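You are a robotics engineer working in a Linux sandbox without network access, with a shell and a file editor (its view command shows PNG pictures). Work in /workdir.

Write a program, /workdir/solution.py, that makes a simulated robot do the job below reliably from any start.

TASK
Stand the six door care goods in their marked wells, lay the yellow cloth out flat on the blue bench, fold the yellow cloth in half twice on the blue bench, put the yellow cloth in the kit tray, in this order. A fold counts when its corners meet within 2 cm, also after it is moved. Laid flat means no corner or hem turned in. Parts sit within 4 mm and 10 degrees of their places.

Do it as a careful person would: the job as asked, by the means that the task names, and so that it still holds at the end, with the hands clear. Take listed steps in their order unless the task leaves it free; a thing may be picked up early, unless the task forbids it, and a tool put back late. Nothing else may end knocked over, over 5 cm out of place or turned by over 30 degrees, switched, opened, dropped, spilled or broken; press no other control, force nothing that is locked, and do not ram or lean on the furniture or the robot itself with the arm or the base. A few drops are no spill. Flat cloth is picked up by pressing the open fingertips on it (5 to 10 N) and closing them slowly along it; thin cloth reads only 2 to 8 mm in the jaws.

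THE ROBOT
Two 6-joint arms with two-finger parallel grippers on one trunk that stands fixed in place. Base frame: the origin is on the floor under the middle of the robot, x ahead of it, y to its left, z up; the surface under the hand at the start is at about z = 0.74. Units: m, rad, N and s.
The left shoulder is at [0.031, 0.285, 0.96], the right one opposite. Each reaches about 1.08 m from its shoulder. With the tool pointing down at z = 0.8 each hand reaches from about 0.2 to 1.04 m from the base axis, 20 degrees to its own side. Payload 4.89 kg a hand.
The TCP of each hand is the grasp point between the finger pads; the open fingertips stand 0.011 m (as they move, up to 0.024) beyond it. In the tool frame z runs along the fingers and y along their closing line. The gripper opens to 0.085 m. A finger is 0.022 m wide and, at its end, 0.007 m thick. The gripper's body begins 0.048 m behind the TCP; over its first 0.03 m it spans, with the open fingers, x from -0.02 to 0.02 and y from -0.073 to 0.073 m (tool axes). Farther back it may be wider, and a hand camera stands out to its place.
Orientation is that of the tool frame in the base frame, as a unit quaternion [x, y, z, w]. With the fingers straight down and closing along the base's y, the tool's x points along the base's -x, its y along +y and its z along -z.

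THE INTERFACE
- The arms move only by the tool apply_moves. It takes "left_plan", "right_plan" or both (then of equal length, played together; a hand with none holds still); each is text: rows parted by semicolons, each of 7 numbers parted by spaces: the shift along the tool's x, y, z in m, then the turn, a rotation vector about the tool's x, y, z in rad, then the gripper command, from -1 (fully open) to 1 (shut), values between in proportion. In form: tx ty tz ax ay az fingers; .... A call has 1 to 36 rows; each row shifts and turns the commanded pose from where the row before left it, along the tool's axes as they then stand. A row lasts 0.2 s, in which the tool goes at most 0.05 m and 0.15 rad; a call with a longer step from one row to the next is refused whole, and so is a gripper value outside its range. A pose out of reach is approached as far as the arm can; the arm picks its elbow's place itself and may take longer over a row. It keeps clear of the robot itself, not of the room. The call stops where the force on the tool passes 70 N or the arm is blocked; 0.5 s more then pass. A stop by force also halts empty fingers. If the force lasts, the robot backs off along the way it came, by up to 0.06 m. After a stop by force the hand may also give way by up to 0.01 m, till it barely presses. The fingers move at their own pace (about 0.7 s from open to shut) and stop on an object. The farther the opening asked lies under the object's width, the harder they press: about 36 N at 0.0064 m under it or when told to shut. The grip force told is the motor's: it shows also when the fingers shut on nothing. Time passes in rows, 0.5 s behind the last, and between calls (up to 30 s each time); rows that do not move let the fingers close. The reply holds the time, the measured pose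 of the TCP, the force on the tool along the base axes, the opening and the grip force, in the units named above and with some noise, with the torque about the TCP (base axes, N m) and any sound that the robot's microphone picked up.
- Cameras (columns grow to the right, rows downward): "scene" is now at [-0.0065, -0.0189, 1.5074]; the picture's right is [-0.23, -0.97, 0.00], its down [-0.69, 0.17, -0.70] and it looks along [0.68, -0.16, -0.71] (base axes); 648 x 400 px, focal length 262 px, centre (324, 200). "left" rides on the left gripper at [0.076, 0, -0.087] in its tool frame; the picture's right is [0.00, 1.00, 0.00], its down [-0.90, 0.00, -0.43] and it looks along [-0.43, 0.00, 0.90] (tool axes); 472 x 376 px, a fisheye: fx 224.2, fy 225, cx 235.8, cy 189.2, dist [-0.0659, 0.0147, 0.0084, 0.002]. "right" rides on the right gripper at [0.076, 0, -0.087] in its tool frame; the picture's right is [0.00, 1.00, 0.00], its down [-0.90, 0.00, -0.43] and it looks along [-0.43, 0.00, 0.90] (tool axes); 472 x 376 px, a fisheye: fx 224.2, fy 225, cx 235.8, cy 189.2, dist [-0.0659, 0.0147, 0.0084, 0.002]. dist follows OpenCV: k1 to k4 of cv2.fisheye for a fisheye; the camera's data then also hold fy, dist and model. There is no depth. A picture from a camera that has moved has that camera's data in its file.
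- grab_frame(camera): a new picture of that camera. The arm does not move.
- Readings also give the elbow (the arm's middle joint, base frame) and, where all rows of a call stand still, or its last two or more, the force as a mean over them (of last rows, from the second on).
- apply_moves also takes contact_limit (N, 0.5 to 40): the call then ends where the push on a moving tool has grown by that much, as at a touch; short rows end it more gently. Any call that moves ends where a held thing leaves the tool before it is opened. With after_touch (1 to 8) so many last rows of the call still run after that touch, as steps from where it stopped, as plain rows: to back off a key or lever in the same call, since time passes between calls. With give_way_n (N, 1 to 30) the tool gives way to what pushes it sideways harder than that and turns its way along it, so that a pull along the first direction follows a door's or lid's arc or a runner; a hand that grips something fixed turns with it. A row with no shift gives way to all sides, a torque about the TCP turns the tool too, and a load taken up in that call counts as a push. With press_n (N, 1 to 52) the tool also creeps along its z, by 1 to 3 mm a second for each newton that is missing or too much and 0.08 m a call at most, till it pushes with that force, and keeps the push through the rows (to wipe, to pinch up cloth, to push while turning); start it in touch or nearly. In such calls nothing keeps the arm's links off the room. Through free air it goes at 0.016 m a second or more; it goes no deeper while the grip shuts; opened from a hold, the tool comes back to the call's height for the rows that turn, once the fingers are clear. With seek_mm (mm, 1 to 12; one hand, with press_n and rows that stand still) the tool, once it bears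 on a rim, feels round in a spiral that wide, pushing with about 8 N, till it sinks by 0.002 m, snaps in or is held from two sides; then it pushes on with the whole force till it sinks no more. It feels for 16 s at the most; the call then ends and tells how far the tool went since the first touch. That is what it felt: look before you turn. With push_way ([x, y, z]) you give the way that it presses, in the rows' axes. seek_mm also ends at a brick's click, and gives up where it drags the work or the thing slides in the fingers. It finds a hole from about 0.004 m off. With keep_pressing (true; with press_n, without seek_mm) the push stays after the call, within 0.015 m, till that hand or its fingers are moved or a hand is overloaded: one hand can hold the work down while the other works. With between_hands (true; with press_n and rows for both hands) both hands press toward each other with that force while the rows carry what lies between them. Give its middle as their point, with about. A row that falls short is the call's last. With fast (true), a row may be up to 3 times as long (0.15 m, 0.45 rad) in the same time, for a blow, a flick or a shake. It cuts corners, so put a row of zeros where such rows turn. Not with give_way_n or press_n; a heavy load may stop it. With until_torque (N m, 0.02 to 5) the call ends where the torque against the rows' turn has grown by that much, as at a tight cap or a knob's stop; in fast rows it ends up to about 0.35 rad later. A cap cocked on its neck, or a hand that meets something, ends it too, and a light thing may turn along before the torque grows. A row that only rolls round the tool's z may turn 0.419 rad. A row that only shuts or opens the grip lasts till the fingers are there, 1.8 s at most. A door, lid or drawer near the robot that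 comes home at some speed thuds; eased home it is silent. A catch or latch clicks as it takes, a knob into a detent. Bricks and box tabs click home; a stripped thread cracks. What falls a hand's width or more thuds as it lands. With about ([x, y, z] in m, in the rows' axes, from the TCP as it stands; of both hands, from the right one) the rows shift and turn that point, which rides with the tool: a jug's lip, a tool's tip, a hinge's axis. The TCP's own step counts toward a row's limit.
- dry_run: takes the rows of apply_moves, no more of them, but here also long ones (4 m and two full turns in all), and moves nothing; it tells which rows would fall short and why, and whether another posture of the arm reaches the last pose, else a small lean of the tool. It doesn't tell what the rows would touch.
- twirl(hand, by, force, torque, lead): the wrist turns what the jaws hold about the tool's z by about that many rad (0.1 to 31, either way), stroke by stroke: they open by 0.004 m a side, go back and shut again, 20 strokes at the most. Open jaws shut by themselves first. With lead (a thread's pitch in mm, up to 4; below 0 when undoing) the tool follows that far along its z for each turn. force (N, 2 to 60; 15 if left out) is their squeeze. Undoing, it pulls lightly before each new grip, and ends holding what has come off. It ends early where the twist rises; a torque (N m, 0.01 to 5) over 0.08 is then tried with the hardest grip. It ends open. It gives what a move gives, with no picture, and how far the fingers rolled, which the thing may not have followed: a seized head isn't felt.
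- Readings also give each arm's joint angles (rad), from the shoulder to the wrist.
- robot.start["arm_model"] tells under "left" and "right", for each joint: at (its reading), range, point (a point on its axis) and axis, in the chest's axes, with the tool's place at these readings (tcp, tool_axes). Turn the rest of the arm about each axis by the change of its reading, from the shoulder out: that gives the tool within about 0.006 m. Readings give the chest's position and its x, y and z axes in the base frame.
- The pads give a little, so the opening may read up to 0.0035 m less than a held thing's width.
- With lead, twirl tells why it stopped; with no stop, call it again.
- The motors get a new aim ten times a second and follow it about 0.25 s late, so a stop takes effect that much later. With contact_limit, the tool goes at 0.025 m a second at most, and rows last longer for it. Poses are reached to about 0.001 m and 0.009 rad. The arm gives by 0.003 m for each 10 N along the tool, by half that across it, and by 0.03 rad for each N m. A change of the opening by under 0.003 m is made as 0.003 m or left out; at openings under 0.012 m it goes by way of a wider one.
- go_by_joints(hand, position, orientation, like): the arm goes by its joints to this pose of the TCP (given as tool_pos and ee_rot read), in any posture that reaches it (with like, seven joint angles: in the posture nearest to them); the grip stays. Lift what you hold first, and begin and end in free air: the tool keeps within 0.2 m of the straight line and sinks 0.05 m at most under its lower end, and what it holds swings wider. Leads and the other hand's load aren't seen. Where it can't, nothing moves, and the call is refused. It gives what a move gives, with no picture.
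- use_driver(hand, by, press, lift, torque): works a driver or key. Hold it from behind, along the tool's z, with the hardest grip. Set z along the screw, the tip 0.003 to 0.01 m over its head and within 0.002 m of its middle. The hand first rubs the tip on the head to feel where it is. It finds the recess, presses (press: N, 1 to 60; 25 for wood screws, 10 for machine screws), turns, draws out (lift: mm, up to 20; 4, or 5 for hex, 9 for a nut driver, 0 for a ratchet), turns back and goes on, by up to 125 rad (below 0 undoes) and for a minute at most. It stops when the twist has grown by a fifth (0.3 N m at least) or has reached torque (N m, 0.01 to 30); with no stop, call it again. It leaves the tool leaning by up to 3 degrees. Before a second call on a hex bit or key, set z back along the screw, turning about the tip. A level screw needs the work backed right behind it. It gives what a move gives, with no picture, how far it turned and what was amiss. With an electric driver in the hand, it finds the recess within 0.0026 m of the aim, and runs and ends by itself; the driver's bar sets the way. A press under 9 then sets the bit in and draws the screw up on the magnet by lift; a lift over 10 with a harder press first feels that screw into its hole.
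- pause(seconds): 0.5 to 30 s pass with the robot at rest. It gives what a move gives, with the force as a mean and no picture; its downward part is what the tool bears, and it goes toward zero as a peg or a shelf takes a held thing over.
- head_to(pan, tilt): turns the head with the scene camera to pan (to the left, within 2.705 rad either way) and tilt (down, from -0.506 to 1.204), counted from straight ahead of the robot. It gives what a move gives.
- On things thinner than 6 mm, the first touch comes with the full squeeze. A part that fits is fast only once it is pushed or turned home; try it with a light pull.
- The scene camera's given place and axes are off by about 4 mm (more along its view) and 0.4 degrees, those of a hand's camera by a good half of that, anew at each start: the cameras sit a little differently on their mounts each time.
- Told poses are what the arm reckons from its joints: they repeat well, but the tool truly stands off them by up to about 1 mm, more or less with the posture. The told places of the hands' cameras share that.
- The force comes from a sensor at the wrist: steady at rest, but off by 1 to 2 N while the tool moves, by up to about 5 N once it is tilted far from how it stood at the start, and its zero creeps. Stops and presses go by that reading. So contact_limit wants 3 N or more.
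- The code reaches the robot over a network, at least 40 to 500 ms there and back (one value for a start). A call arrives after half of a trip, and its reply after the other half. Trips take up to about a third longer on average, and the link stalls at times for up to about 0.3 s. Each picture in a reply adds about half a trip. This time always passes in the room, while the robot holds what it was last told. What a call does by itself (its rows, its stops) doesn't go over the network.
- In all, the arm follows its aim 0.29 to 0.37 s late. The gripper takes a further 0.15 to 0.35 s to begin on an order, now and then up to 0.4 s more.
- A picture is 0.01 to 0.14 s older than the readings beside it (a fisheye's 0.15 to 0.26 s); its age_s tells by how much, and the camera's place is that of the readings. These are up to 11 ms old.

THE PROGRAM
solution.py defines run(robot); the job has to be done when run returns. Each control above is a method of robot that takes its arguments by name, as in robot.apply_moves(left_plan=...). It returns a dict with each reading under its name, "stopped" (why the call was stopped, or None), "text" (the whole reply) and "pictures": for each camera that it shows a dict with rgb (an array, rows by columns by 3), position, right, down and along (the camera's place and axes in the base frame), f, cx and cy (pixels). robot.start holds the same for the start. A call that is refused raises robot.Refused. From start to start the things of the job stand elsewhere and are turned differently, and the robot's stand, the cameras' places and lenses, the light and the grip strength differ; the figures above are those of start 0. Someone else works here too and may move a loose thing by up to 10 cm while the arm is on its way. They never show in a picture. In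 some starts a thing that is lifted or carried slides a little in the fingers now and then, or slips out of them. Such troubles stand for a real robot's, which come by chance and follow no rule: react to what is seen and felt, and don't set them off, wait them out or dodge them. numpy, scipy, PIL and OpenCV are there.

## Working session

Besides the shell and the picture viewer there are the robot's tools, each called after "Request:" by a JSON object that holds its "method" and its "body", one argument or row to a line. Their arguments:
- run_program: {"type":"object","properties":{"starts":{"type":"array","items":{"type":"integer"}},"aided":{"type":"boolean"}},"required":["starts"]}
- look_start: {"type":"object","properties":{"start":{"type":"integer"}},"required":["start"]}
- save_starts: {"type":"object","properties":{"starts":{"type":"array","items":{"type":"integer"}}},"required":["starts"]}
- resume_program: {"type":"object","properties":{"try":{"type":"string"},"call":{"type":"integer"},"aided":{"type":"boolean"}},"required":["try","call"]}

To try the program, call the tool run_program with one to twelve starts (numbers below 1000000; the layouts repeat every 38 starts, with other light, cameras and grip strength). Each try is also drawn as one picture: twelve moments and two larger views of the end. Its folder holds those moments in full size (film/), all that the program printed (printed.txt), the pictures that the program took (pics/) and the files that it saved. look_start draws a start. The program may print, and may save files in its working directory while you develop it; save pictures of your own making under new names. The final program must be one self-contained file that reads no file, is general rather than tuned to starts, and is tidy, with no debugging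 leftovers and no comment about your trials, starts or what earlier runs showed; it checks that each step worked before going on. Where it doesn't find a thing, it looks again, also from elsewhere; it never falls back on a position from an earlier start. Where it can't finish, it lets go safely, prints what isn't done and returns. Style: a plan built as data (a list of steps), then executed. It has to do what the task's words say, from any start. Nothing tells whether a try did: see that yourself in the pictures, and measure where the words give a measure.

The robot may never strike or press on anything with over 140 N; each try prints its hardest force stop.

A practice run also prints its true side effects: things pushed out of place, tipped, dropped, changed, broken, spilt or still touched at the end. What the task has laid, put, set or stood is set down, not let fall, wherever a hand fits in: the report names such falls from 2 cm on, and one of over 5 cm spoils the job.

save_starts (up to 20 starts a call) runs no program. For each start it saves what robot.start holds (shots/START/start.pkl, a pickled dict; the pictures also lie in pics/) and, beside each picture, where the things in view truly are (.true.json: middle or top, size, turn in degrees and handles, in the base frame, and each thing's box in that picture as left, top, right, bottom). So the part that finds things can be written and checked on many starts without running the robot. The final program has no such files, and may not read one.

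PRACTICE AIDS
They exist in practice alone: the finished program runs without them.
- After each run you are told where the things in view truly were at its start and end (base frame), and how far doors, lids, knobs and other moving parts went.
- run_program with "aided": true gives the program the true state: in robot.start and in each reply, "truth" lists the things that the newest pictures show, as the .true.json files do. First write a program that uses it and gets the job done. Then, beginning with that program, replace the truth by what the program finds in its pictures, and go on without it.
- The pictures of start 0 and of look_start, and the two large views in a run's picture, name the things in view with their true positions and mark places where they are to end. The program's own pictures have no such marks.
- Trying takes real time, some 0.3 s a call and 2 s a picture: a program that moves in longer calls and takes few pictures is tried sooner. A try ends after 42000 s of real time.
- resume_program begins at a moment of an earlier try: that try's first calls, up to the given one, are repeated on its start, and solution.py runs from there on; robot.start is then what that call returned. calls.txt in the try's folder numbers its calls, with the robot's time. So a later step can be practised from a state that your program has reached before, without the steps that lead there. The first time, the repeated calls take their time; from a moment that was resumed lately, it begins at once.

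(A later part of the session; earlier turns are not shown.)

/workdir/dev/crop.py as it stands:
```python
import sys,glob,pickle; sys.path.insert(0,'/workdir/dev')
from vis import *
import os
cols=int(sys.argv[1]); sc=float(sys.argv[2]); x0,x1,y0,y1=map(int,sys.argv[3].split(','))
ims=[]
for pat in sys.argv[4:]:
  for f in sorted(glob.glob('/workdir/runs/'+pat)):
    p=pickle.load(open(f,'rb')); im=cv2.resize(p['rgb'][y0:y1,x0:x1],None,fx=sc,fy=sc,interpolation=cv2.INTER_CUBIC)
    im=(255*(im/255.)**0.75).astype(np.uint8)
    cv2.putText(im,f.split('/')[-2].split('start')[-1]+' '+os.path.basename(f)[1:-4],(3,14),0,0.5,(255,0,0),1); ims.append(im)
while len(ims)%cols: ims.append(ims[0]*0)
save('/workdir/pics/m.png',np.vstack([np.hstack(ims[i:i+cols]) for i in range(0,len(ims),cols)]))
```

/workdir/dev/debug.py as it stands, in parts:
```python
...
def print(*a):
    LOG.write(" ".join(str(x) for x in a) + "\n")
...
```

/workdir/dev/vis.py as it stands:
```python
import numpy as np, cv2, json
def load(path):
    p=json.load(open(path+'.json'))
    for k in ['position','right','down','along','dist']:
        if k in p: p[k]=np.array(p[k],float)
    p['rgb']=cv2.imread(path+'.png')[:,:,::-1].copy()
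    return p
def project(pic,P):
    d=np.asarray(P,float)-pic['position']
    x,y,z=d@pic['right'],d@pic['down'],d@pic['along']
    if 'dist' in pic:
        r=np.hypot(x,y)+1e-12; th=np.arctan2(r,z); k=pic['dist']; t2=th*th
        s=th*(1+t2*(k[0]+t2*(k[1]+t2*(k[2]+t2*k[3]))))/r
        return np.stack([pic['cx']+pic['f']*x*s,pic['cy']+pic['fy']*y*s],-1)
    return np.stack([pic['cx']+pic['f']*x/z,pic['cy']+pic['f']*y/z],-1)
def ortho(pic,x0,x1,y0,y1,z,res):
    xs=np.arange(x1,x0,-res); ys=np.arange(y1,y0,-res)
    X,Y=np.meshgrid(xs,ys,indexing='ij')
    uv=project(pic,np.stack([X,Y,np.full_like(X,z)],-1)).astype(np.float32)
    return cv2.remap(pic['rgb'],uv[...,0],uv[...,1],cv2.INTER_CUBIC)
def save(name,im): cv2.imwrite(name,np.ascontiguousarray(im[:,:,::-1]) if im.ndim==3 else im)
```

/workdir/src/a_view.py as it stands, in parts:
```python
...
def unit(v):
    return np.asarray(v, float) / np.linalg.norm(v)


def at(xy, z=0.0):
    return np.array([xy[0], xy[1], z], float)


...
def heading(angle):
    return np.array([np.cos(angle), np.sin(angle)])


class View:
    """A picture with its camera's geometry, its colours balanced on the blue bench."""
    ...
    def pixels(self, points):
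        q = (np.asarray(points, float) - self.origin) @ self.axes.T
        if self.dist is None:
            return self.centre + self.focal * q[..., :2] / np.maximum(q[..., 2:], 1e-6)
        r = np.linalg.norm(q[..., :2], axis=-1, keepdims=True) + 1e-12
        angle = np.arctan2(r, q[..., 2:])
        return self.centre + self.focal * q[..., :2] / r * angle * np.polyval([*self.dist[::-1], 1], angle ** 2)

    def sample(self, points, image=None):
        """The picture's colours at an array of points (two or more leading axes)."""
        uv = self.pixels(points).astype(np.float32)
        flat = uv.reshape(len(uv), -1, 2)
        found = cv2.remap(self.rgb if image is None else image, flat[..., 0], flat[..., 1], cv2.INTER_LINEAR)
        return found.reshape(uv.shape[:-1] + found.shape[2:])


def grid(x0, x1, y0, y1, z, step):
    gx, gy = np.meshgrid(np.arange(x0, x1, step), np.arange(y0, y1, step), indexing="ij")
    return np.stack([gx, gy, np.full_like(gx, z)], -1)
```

View /workdir/pics/m.png

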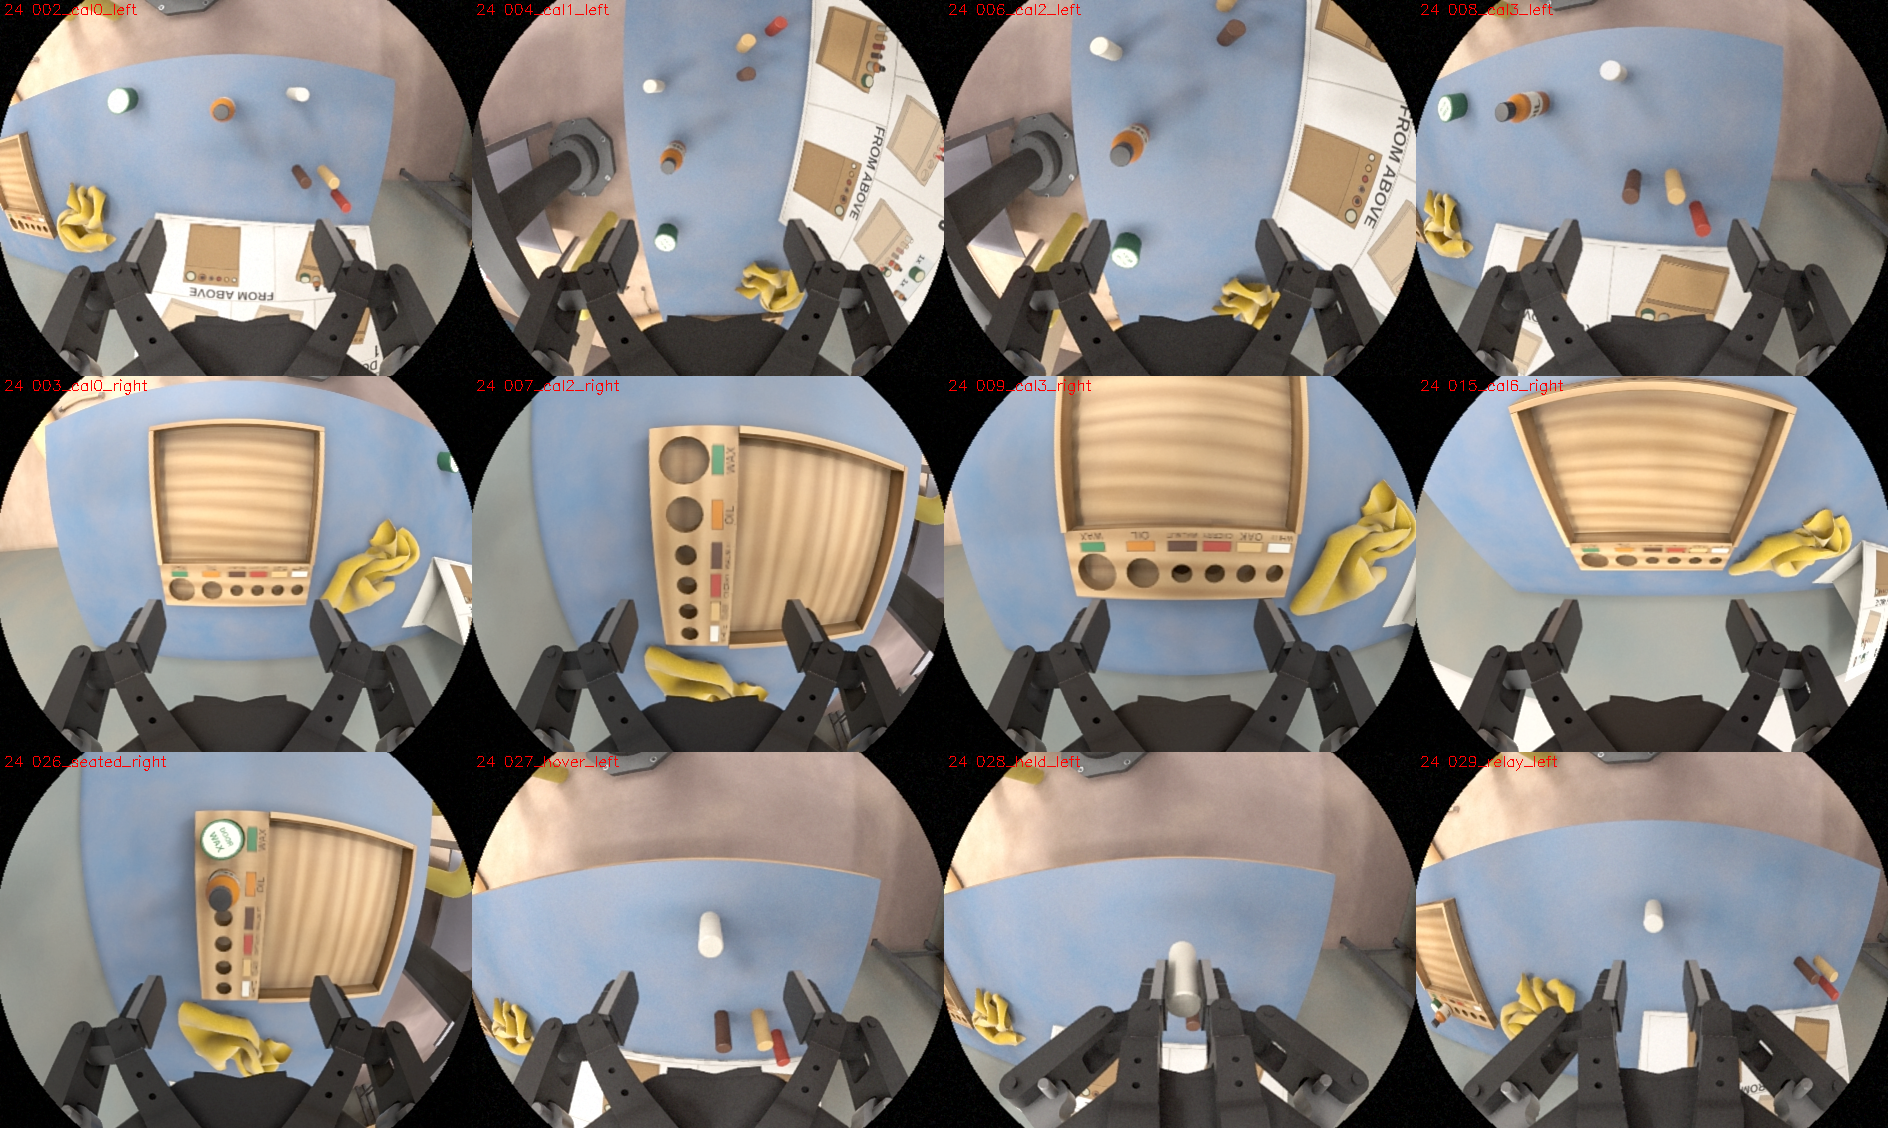

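```bash
cd /workdir && cat > dev/ld.py <<'EOF'
import sys,glob,pickle,os,numpy as np
sys.path.insert(0,'/workdir/dev')
from vis import ortho,save
np.set_printoptions(precision=4,suppress=True,linewidth=220)
def source(*names):
    ns={'DEV':None}; exec(''.join(open(f'/workdir/src/{n}.py').read() for n in names),ns); return ns
def pics(pat): return [dict(pickle.load(open(f,'rb')),file=f.split('runs/')[1]) for f in sorted(glob.glob('/workdir/runs/'+pat))]
def starts(run): return sorted(int(d.split('start')[-1]) for d in glob.glob(f'/workdir/runs/{run}_start*'))
def things(p): return {t['name']:t for t in p['truth'] or [] if 'centre' in t}
EOF
cat > /tmp/t1.py <<'EOF'
import sys; sys.path.insert(0,'/workdir/dev')
from ld import *
globals().update(source('a_view'))
for s in starts('021'):
    o=[]
    for p in pics(f'021_start{s}/d*_over_*'):
        tcp=np.array(p['now']['right_tool_pos'])
        for n,t in things(p).items():
            d=np.array(t['centre'])-tcp
            if np.linalg.norm(d)<0.03: o.append(f"{n.split()[0]} {np.round(d*1000,1)} t{t['tilt']}")
    print(s,' | '.join(o))
rows={}
for s in starts('021'):
    for p in pics(f'021_start{s}/d*_cal[0-5]_left*'):
        v=View(p)
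        for n,t in things(p).items():
            if 'size' not in t or t['size'][0]>0.05: continue
            c=np.array(t['centre']); h=t['size'][2]; r=t['size'][0]/2
            to=unit(at((v.origin-c)[:2])); 
            if np.linalg.norm((v.origin-c)[:2])>0.2: continue
            uv=v.pixels(c)
            if not(40<uv[0]<430 and 10<uv[1]<205): continue
            rows.setdefault(n+' top',[]).append(np.median(v.sample(np.array([[at(c[:2]+0.003*heading(a),0.74+h) for a in range(6)]]))[0],0))
            if np.linalg.norm((v.origin-c)[:2])>0.1: rows.setdefault(n+' side',[]).append(np.median(v.sample(np.array([[at(c[:2],0.74+h*f)+r*to for f in (.2,.3,.4,.5)]]))[0],0))
    for p in pics(f'021_start{s}/d*_cal[234]_right*'):
        v=View(p); c=np.array(things(p)['kit tray']['centre'])
        for n,dy in dict(white=.095,beige=.064,red=.033,brown=.002,oil=-.035,tin=-.082).items():
            rows.setdefault('mark '+n,[]).append(np.median(v.sample(grid(.871,.875,c[1]+dy-.006,c[1]+dy+.006,.762,.001)).reshape(-1,3),0))
        rows.setdefault('block',[]).append(np.median(v.sample(grid(.915,.925,c[1]-.02,c[1]+.1,.762,.002)).reshape(-1,3),0))
        rows.setdefault('floor',[]).append(np.median(v.sample(grid(.78,.84,c[1]-.06,c[1]+.06,.746,.002)).reshape(-1,3),0))
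        cl=np.array(things(p)['yellow cloth']['centre']) if 'yellow cloth' in things(p) else None
for k,a in sorted(rows.items()):
    a=np.array(a); l=np.log(a+8); ch=np.c_[l[:,0]-l[:,1],l[:,2]-l[:,1],l[:,1]]
    print(k.ljust(24),len(a),np.median(a,0).round(),'r-g,b-g,g',np.median(ch,0).round(2),'p5',np.percentile(ch,5,0).round(2),'p95',np.percentile(ch,95,0).round(2))
EOF
python /tmp/t1.py; python dev/crop.py 6 1.5 130,340,60,290 '021_start24/d0[23][25]_over*' '021_start24/d018*' '021_start24/d0[345][369]_over*' '021_start24/d0[12345][03567]_hover_right*' '021_start15/d*hover*' '021_start15/d*over_*'  '021_start18/d*hover*' '021_start30/d*hover*'
```

```text
0 green [ -0.4   0.2 -18.7] t0
5 
15 door [ 0.   0.7 -7.1] t0 | beige [ -0.4   0.6 -21.6] t1
17 red [  0.    1.4 -20.8] t0
18 door [ 0.5  0.  -8.2] t0
19 white [  0.3   0.2 -20.6] t0 | green [ -0.1   0.3 -23. ] t0 | beige [  0.1  -0.6 -20.7] t0
20 green [  0.    1.2 -23.8] t0
22 
24 green [  1.1   0.6 -23.9] t0 | door [ 0.6 -0.5 -6.9] t0 | white [  0.3   0.4 -21.3] t0 | brown [  0.7   0.2 -21.1] t0 | beige [  0.2  -0.2 -20.5] t1 | red [  0.4  -0.9 -20.9] t0
28 beige [ -0.5   0.8 -21. ] t0 | green [  0.   -0.1 -22.8] t0 | red [ -0.2  -0.6 -20.4] t0
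30 green [  0.    0.9 -23.9] t0
33 green [ -0.4   0.1 -22.6] t0 | red [ -0.2   0.6 -21.7] t0 | door [-0.1  0.3 -6.8] t0
beige wax stick side     26 [121.  97.  68.] r-g,b-g,g [ 0.19 -0.29  4.65] p5 [ 0.14 -0.38  4.31] p95 [ 0.22 -0.23  4.98]
beige wax stick top      50 [203. 188. 139.] r-g,b-g,g [ 0.08 -0.28  5.28] p5 [-0.07 -0.39  5.12] p95 [ 0.21 -0.12  5.41]
block                    36 [165. 127.  88.] r-g,b-g,g [ 0.25 -0.33  4.9 ] p5 [ 0.22 -0.35  4.81] p95 [ 0.27 -0.3   5.08]
brown wax stick side     18 [56. 39. 36.] r-g,b-g,g [ 0.28 -0.04  3.84] p5 [ 0.11 -0.1   3.52] p95 [0.33 0.09 4.01]
brown wax stick top      37 [94. 67. 60.] r-g,b-g,g [ 0.28 -0.11  4.32] p5 [ 0.2  -0.15  4.16] p95 [ 0.35 -0.04  4.71]
door oil bottle side     26 [148. 143. 133.] r-g,b-g,g [ 0.05 -0.05  5.01] p5 [ 0.01 -0.13  4.51] p95 [0.22 0.13 5.23]
door oil bottle top      46 [63. 62. 63.] r-g,b-g,g [0.   0.05 4.24] p5 [-0.02  0.02  4.01] p95 [0.03 0.18 4.85]
floor                    36 [191. 151. 112.] r-g,b-g,g [ 0.23 -0.28  5.07] p5 [ 0.15 -0.31  5.03] p95 [ 0.24 -0.26  5.13]
green wax tin side       24 [36. 53. 54.] r-g,b-g,g [-0.36 -0.01  4.1 ] p5 [-0.57 -0.12  3.9 ] p95 [-0.19  0.13  4.62]
green wax tin top        50 [205. 220. 226.] r-g,b-g,g [-0.06  0.03  5.43] p5 [-0.13 -0.04  5.09] p95 [-0.01  0.14  5.58]
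mark beige               36 [219. 181. 126.] r-g,b-g,g [ 0.19 -0.35  5.24] p5 [-0.03 -0.39  5.18] p95 [ 0.21 -0.25  5.34]
mark brown               36 [92. 67. 58.] r-g,b-g,g [ 0.3  -0.11  4.32] p5 [ 0.24 -0.17  4.21] p95 [ 0.34 -0.07  4.44]
mark oil                 36 [207. 127.  59.] r-g,b-g,g [ 0.47 -0.7   4.9 ] p5 [ 0.32 -0.85  4.83] p95 [ 0.5  -0.53  4.98]
mark red                 36 [176.  75.  66.] r-g,b-g,g [ 0.79 -0.1   4.42] p5 [ 0.67 -0.16  4.34] p95 [ 0.88 -0.08  4.58]
mark tin                 36 [ 83. 140. 103.] r-g,b-g,g [-0.48 -0.3   5.  ] p5 [-0.57 -0.35  4.83] p95 [-0.31 -0.25  5.07]
mark white               36 [229. 234. 241.] r-g,b-g,g [-0.02  0.02  5.49] p5 [-0.09 -0.02  5.29] p95 [0.02 0.09 5.57]
red wax stick side       20 [93. 40. 41.] r-g,b-g,g [0.76 0.02 3.87] p5 [ 0.6  -0.08  3.59] p95 [0.91 0.07 4.07]
red wax stick top        37 [188.  86.  79.] r-g,b-g,g [ 0.75 -0.1   4.54] p5 [ 0.62 -0.15  4.29] p95 [ 0.89 -0.04  4.77]
white wax stick side     21 [137. 139. 142.] r-g,b-g,g [0.   0.01 4.99] p5 [-0.02 -0.02  4.58] p95 [0.02 0.05 5.18]
white wax stick top      51 [209. 220. 233.] r-g,b-g,g [-0.03  0.05  5.43] p5 [-0.13 -0.02  5.05] p95 [0.01 0.14 5.55]
```

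View /workdir/pics/m.png

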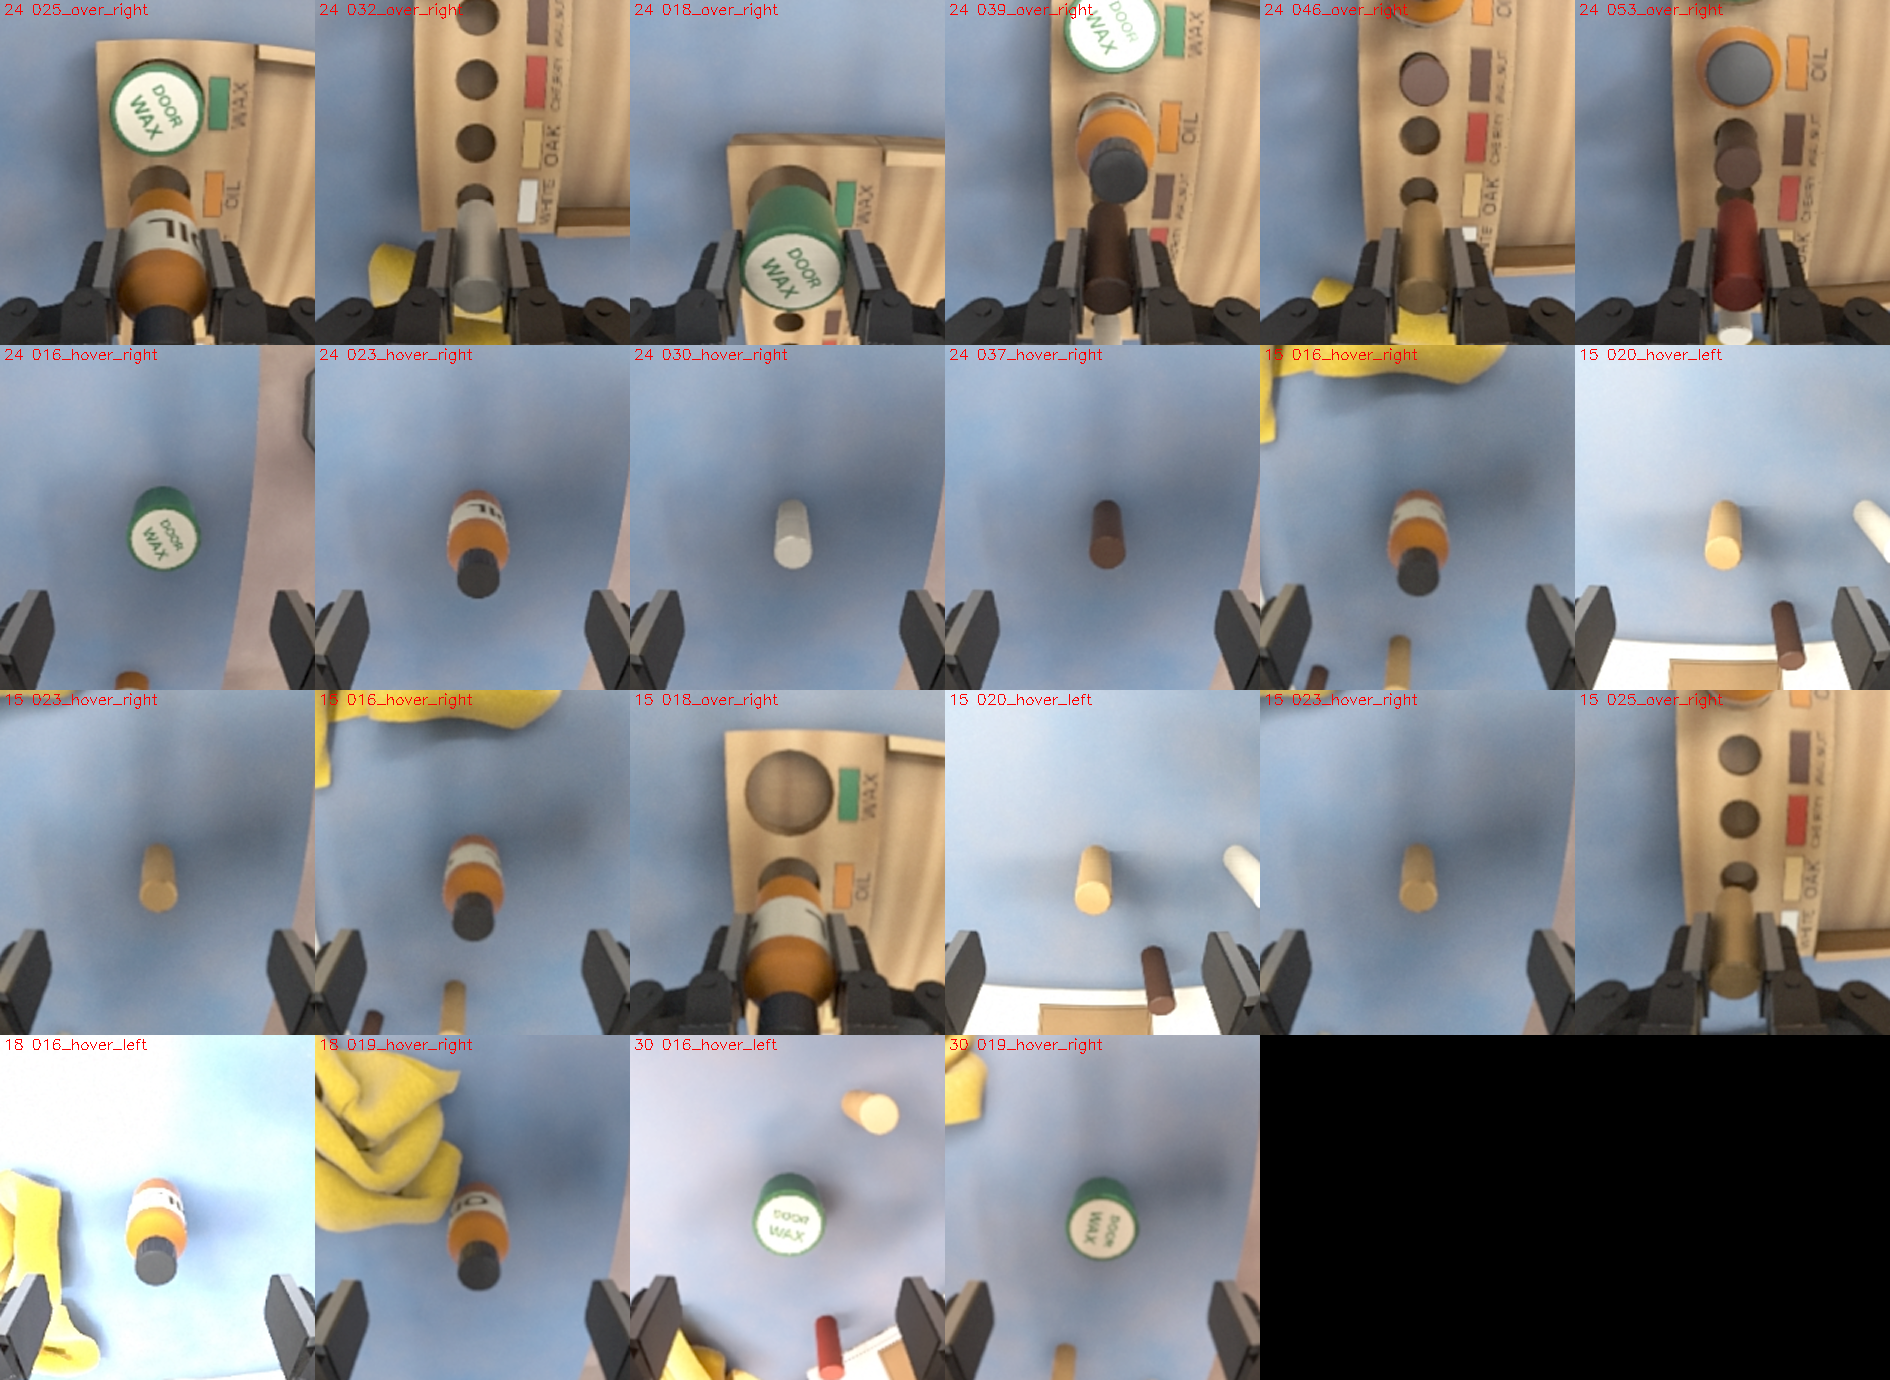

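```bash
cd /workdir && python dev/crop.py 6 0.66 0,472,0,376 '021_start*/d004_*' '021_start*/d008_*' '021_start18/d0[01][026]_*left*' '021_start18/d01[478]_*left*'
```

```text
(no output)
```

View /workdir/pics/m.png

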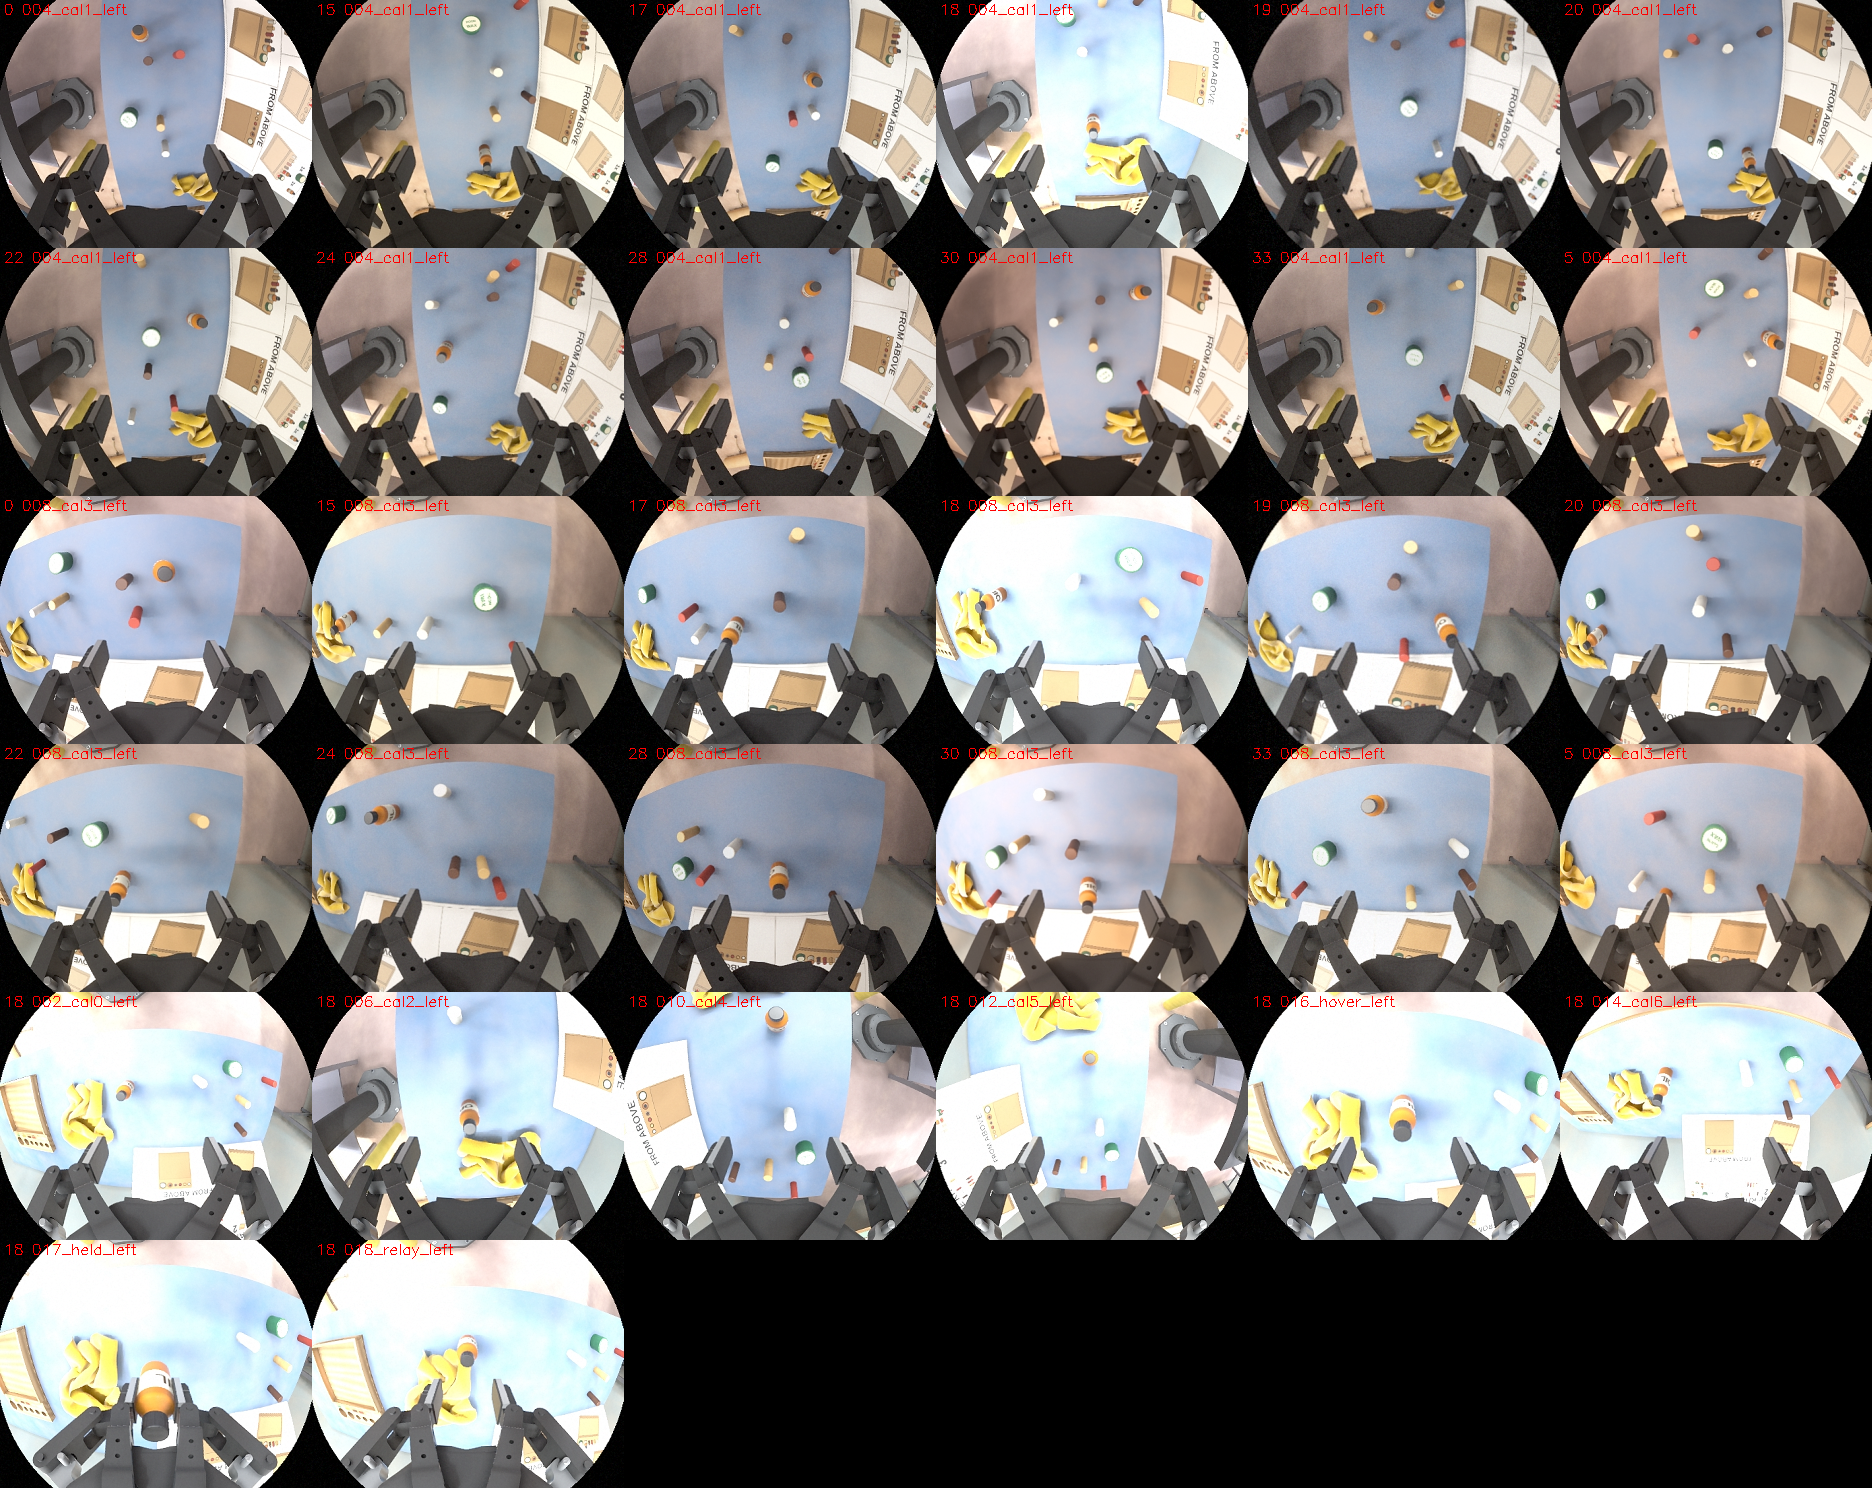

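```bash
cd /workdir && cat > /tmp/t2.py <<'EOF'
import sys; sys.path.insert(0,'/workdir/dev')
from ld import *
globals().update(source('a_view'))
def raw(p):
    v=View(p); v.rgb=p['rgb'][...,:3].astype(np.float32); return v
def bench(p):
    v=raw(p); P=grid(.6,.85,-.2,.5,.74,.005); uv=v.pixels(P).reshape(-1,2); c=v.sample(P).reshape(-1,3)
    ok=(uv[:,1]>0)&(uv[:,1]<(215 if v.dist is not None else 400))&(abs(uv[:,0]-236)<(190 if v.dist is not None else 999))&(c[:,2]>=c[:,0])
    return np.median(c[ok],0).round() if ok.sum()>30 else None
for s in range(38):
    st=pickle.load(open(f'/workdir/shots/{s}/start.pkl','rb'))
    print(s,*[(k[0],str(bench(st['pictures'][k])),int(np.mean(st['pictures'][k]['rgb']))) for k in('left','right','scene')],np.round(st['left_tool_pos'],2),np.round(st['right_tool_pos'],2))
for s in (18,30,15):
    print(s,[(p['file'][-14:-4],str(bench(p))) for p in pics(f'021_start{s}/d*left*')])
EOF
python /tmp/t2.py | tr -d "'" | sed 's/\. / /g; s/\.\]/]/g'
```

```text
0 (l, [177 195 237], 142) (r, [102 117 147], 102) (s, [ 92 108 137], 122) [0.53 0.18 1.03] [ 0.67 -0.29  1.02]
1 (l, [167 170 195], 119) (r, [120 132 161], 106) (s, [132 145 171], 151) [0.51 0.23 1.02] [ 0.56 -0.31  1.04]
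2 (l, [176 198 230], 139) (r, [145 164 188], 136) (s, [110 123 144], 141) [0.57 0.26 1.04] [ 0.66 -0.35  1.08]
3 (l, [139 154 184], 116) (r, [111 132 163], 100) (s, [100 117 145], 136) [0.63 0.19 1.04] [ 0.52 -0.22  1.09]
4 (l, [165 181 206], 128) (r, [120 138 163], 115) (s, [ 98 116 143], 135) [0.64 0.31 1.08] [ 0.55 -0.24  1.05]
5 (l, [159 164 181], 129) (r, [112 126 148], 112) (s, [112 120 137], 147) [0.56 0.24 1.05] [ 0.63 -0.3   1.03]
6 (l, [169 182 209], 136) (r, [121 134 156], 121) (s, [116 123 145], 155) [0.67 0.32 1.01] [ 0.69 -0.33  1.04]
7 (l, [184 202 237], 138) (r, [136 154 189], 117) (s, [ 99 109 134], 116) [0.59 0.21 1.02] [ 0.53 -0.19  1.04]
8 (l, [153 174 201], 119) (r, [126 145 171], 110) (s, [107 121 141], 128) [0.68 0.3  1  ] [ 0.57 -0.18  1  ]
9 (l, [150 161 188], 123) (r, [118 142 175], 119) (s, [101 118 145], 139) [0.7  0.27 0.98] [ 0.69 -0.31  1.01]
10 (l, [194 212 245], 146) (r, [125 140 166], 114) (s, [109 121 140], 137) [0.63 0.3  0.99] [ 0.67 -0.23  1.03]
11 (l, [125 142 166], 106) (r, [109 122 144], 109) (s, [ 88  99 117], 124) [0.6  0.3  1.03] [ 0.63 -0.22  1.03]
12 (l, [178 196 229], 125) (r, [146 163 200], 120) (s, [121 137 162], 129) [0.61 0.22 1.08] [ 0.54 -0.24  1  ]
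13 (l, [182 211 255], 151) (r, [117 135 169], 119) (s, [104 120 149], 135) [0.55 0.31 1.02] [ 0.62 -0.3   1.04]
14 (l, [157 173 196], 117) (r, [147 173 204], 120) (s, [ 96 111 133], 112) [0.62 0.32 1.01] [ 0.58 -0.19  1.05]
15 (l, [187 206 229], 139) (r, [137 158 186], 123) (s, [107 126 149], 126) [0.61 0.26 1.04] [ 0.57 -0.24  0.98]
16 (l, [155 167 188], 112) (r, [127 140 156], 112) (s, [111 123 141], 124) [0.52 0.21 1.07] [ 0.63 -0.3   1  ]
17 (l, [159 182 218], 126) (r, [141 160 187], 121) (s, [102 114 135], 116) [0.57 0.26 1.09] [ 0.54 -0.3   1.06]
18 (l, [237 255 255], 182) (r, [118 139 167], 110) (s, [ 97 113 141], 133) [0.68 0.35 1  ] [ 0.58 -0.17  1.04]
19 (l, [167 190 229], 136) (r, [108 129 158], 106) (s, [ 94 110 138], 121) [0.58 0.22 1.08] [ 0.57 -0.26  1.02]
20 (l, [152 170 201], 122) (r, [124 140 168], 115) (s, [ 92  99 119], 114) [0.56 0.25 1.08] [ 0.64 -0.33  1.03]
21 (l, [148 173 220], 128) (r, [147 171 220], 148) (s, [110 130 170], 141) [0.54 0.16 1.09] [ 0.65 -0.37  1.04]
22 (l, [145 165 189], 111) (r, [137 155 179], 125) (s, [116 130 151], 139) [0.53 0.19 1.02] [ 0.7  -0.28  1.01]
23 (l, [145 164 193], 123) (r, [121 139 165], 115) (s, [100 116 143], 140) [0.68 0.35 1.07] [ 0.59 -0.15  1.05]
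24 (l, [129 144 167], 110) (r, [127 148 176], 124) (s, [ 88  95 110], 114) [0.53 0.18 1.07] [ 0.53 -0.17  1.06]
25 (l, [158 179 218], 120) (r, [138 153 185], 120) (s, [121 140 170], 140) [0.56 0.2  1.02] [ 0.71 -0.32  1  ]
26 (l, [159 172 199], 130) (r, [117 135 161], 114) (s, [ 98 113 141], 122) [0.54 0.16 1.03] [ 0.64 -0.23  1.06]
27 (l, [144 160 182], 116) (r, [128 142 158], 112) (s, [112 121 137], 128) [0.65 0.24 1.08] [ 0.52 -0.22  1.05]
28 (l, [116 127 149], 95) (r, [113 125 150], 104) (s, [ 92 103 119], 116) [0.61 0.35 1.08] [ 0.57 -0.22  1.03]
29 (l, [184 190 210], 130) (r, [159 173 199], 128) (s, [118 133 156], 125) [0.69 0.31 1.06] [ 0.61 -0.33  1.08]
30 (l, [203 209 233], 141) (r, [181 193 217], 146) (s, [139 145 160], 152) [0.62 0.22 1.03] [ 0.6  -0.31  1.03]
31 (l, [129 143 167], 106) (r, [ 97 105 126], 95) (s, [ 81  95 118], 111) [0.7  0.29 1.02] [ 0.59 -0.23  1.08]
32 (l, [126 147 185], 105) (r, [114 124 147], 104) (s, [105 119 149], 130) [0.51 0.23 1.06] [ 0.67 -0.34  1.08]
33 (l, [187 207 237], 147) (r, [146 165 196], 129) (s, [120 144 173], 150) [0.66 0.35 1.05] [ 0.57 -0.25  1.05]
34 (l, [148 165 192], 117) (r, [100 113 131], 97) (s, [ 95 107 128], 122) [0.56 0.29 1.07] [ 0.59 -0.23  1  ]
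35 (l, [144 161 197], 127) (r, [119 133 157], 118) (s, [127 141 171], 169) [0.53 0.18 1.02] [ 0.64 -0.22  1  ]
36 (l, [157 178 208], 122) (r, [145 159 185], 122) (s, [ 97 106 125], 108) [0.53 0.19 1.08] [ 0.52 -0.21  1.02]
37 (l, None, 92) (r, [126 138 159], 112) (s, [ 98 108 123], 123) [0.41 0.61 0.99] [ 0.53 -0.18  1.04]
18 [(_cal0_left, [221 254 255]), (_cal1_left, [211 249 255]), (_cal2_left, [191 226 254]), (_cal3_left, [225 254 255]), (_cal4_left, [188 223 254]), (_cal5_left, [223 254 255]), (_cal6_left, [224 254 255]), (hover_left, [218 254 255]), (_held_left, [210 249 255]), (relay_left, [225 254 255]), (gfail_left, [191 225 255])]
30 [(_cal0_left, [199 203 224]), (_cal1_left, [142 142 155]), (_cal2_left, [163 164 180]), (_cal3_left, [209 212 231]), (_cal4_left, [170 174 193]), (_cal5_left, [168 171 189]), (_cal6_left, [188 194 216]), (hover_left, [168 170 189]), (_held_left, [143 143 160]), (relay_left, [174 179 199]), (gfail_left, [175 176 193])]
15 [(_cal0_left, [160 177 197]), (_cal1_left, [132 146 161]), (_cal2_left, [140 155 170]), (_cal3_left, [174 190 210]), (_cal4_left, [148 164 182]), (_cal5_left, [132 145 159]), (_cal6_left, [159 178 199]), (hover_left, [165 183 205]), (_held_left, [158 175 195]), (relay_left, [175 192 211]), (gfail_left, [145 158 175])]
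```

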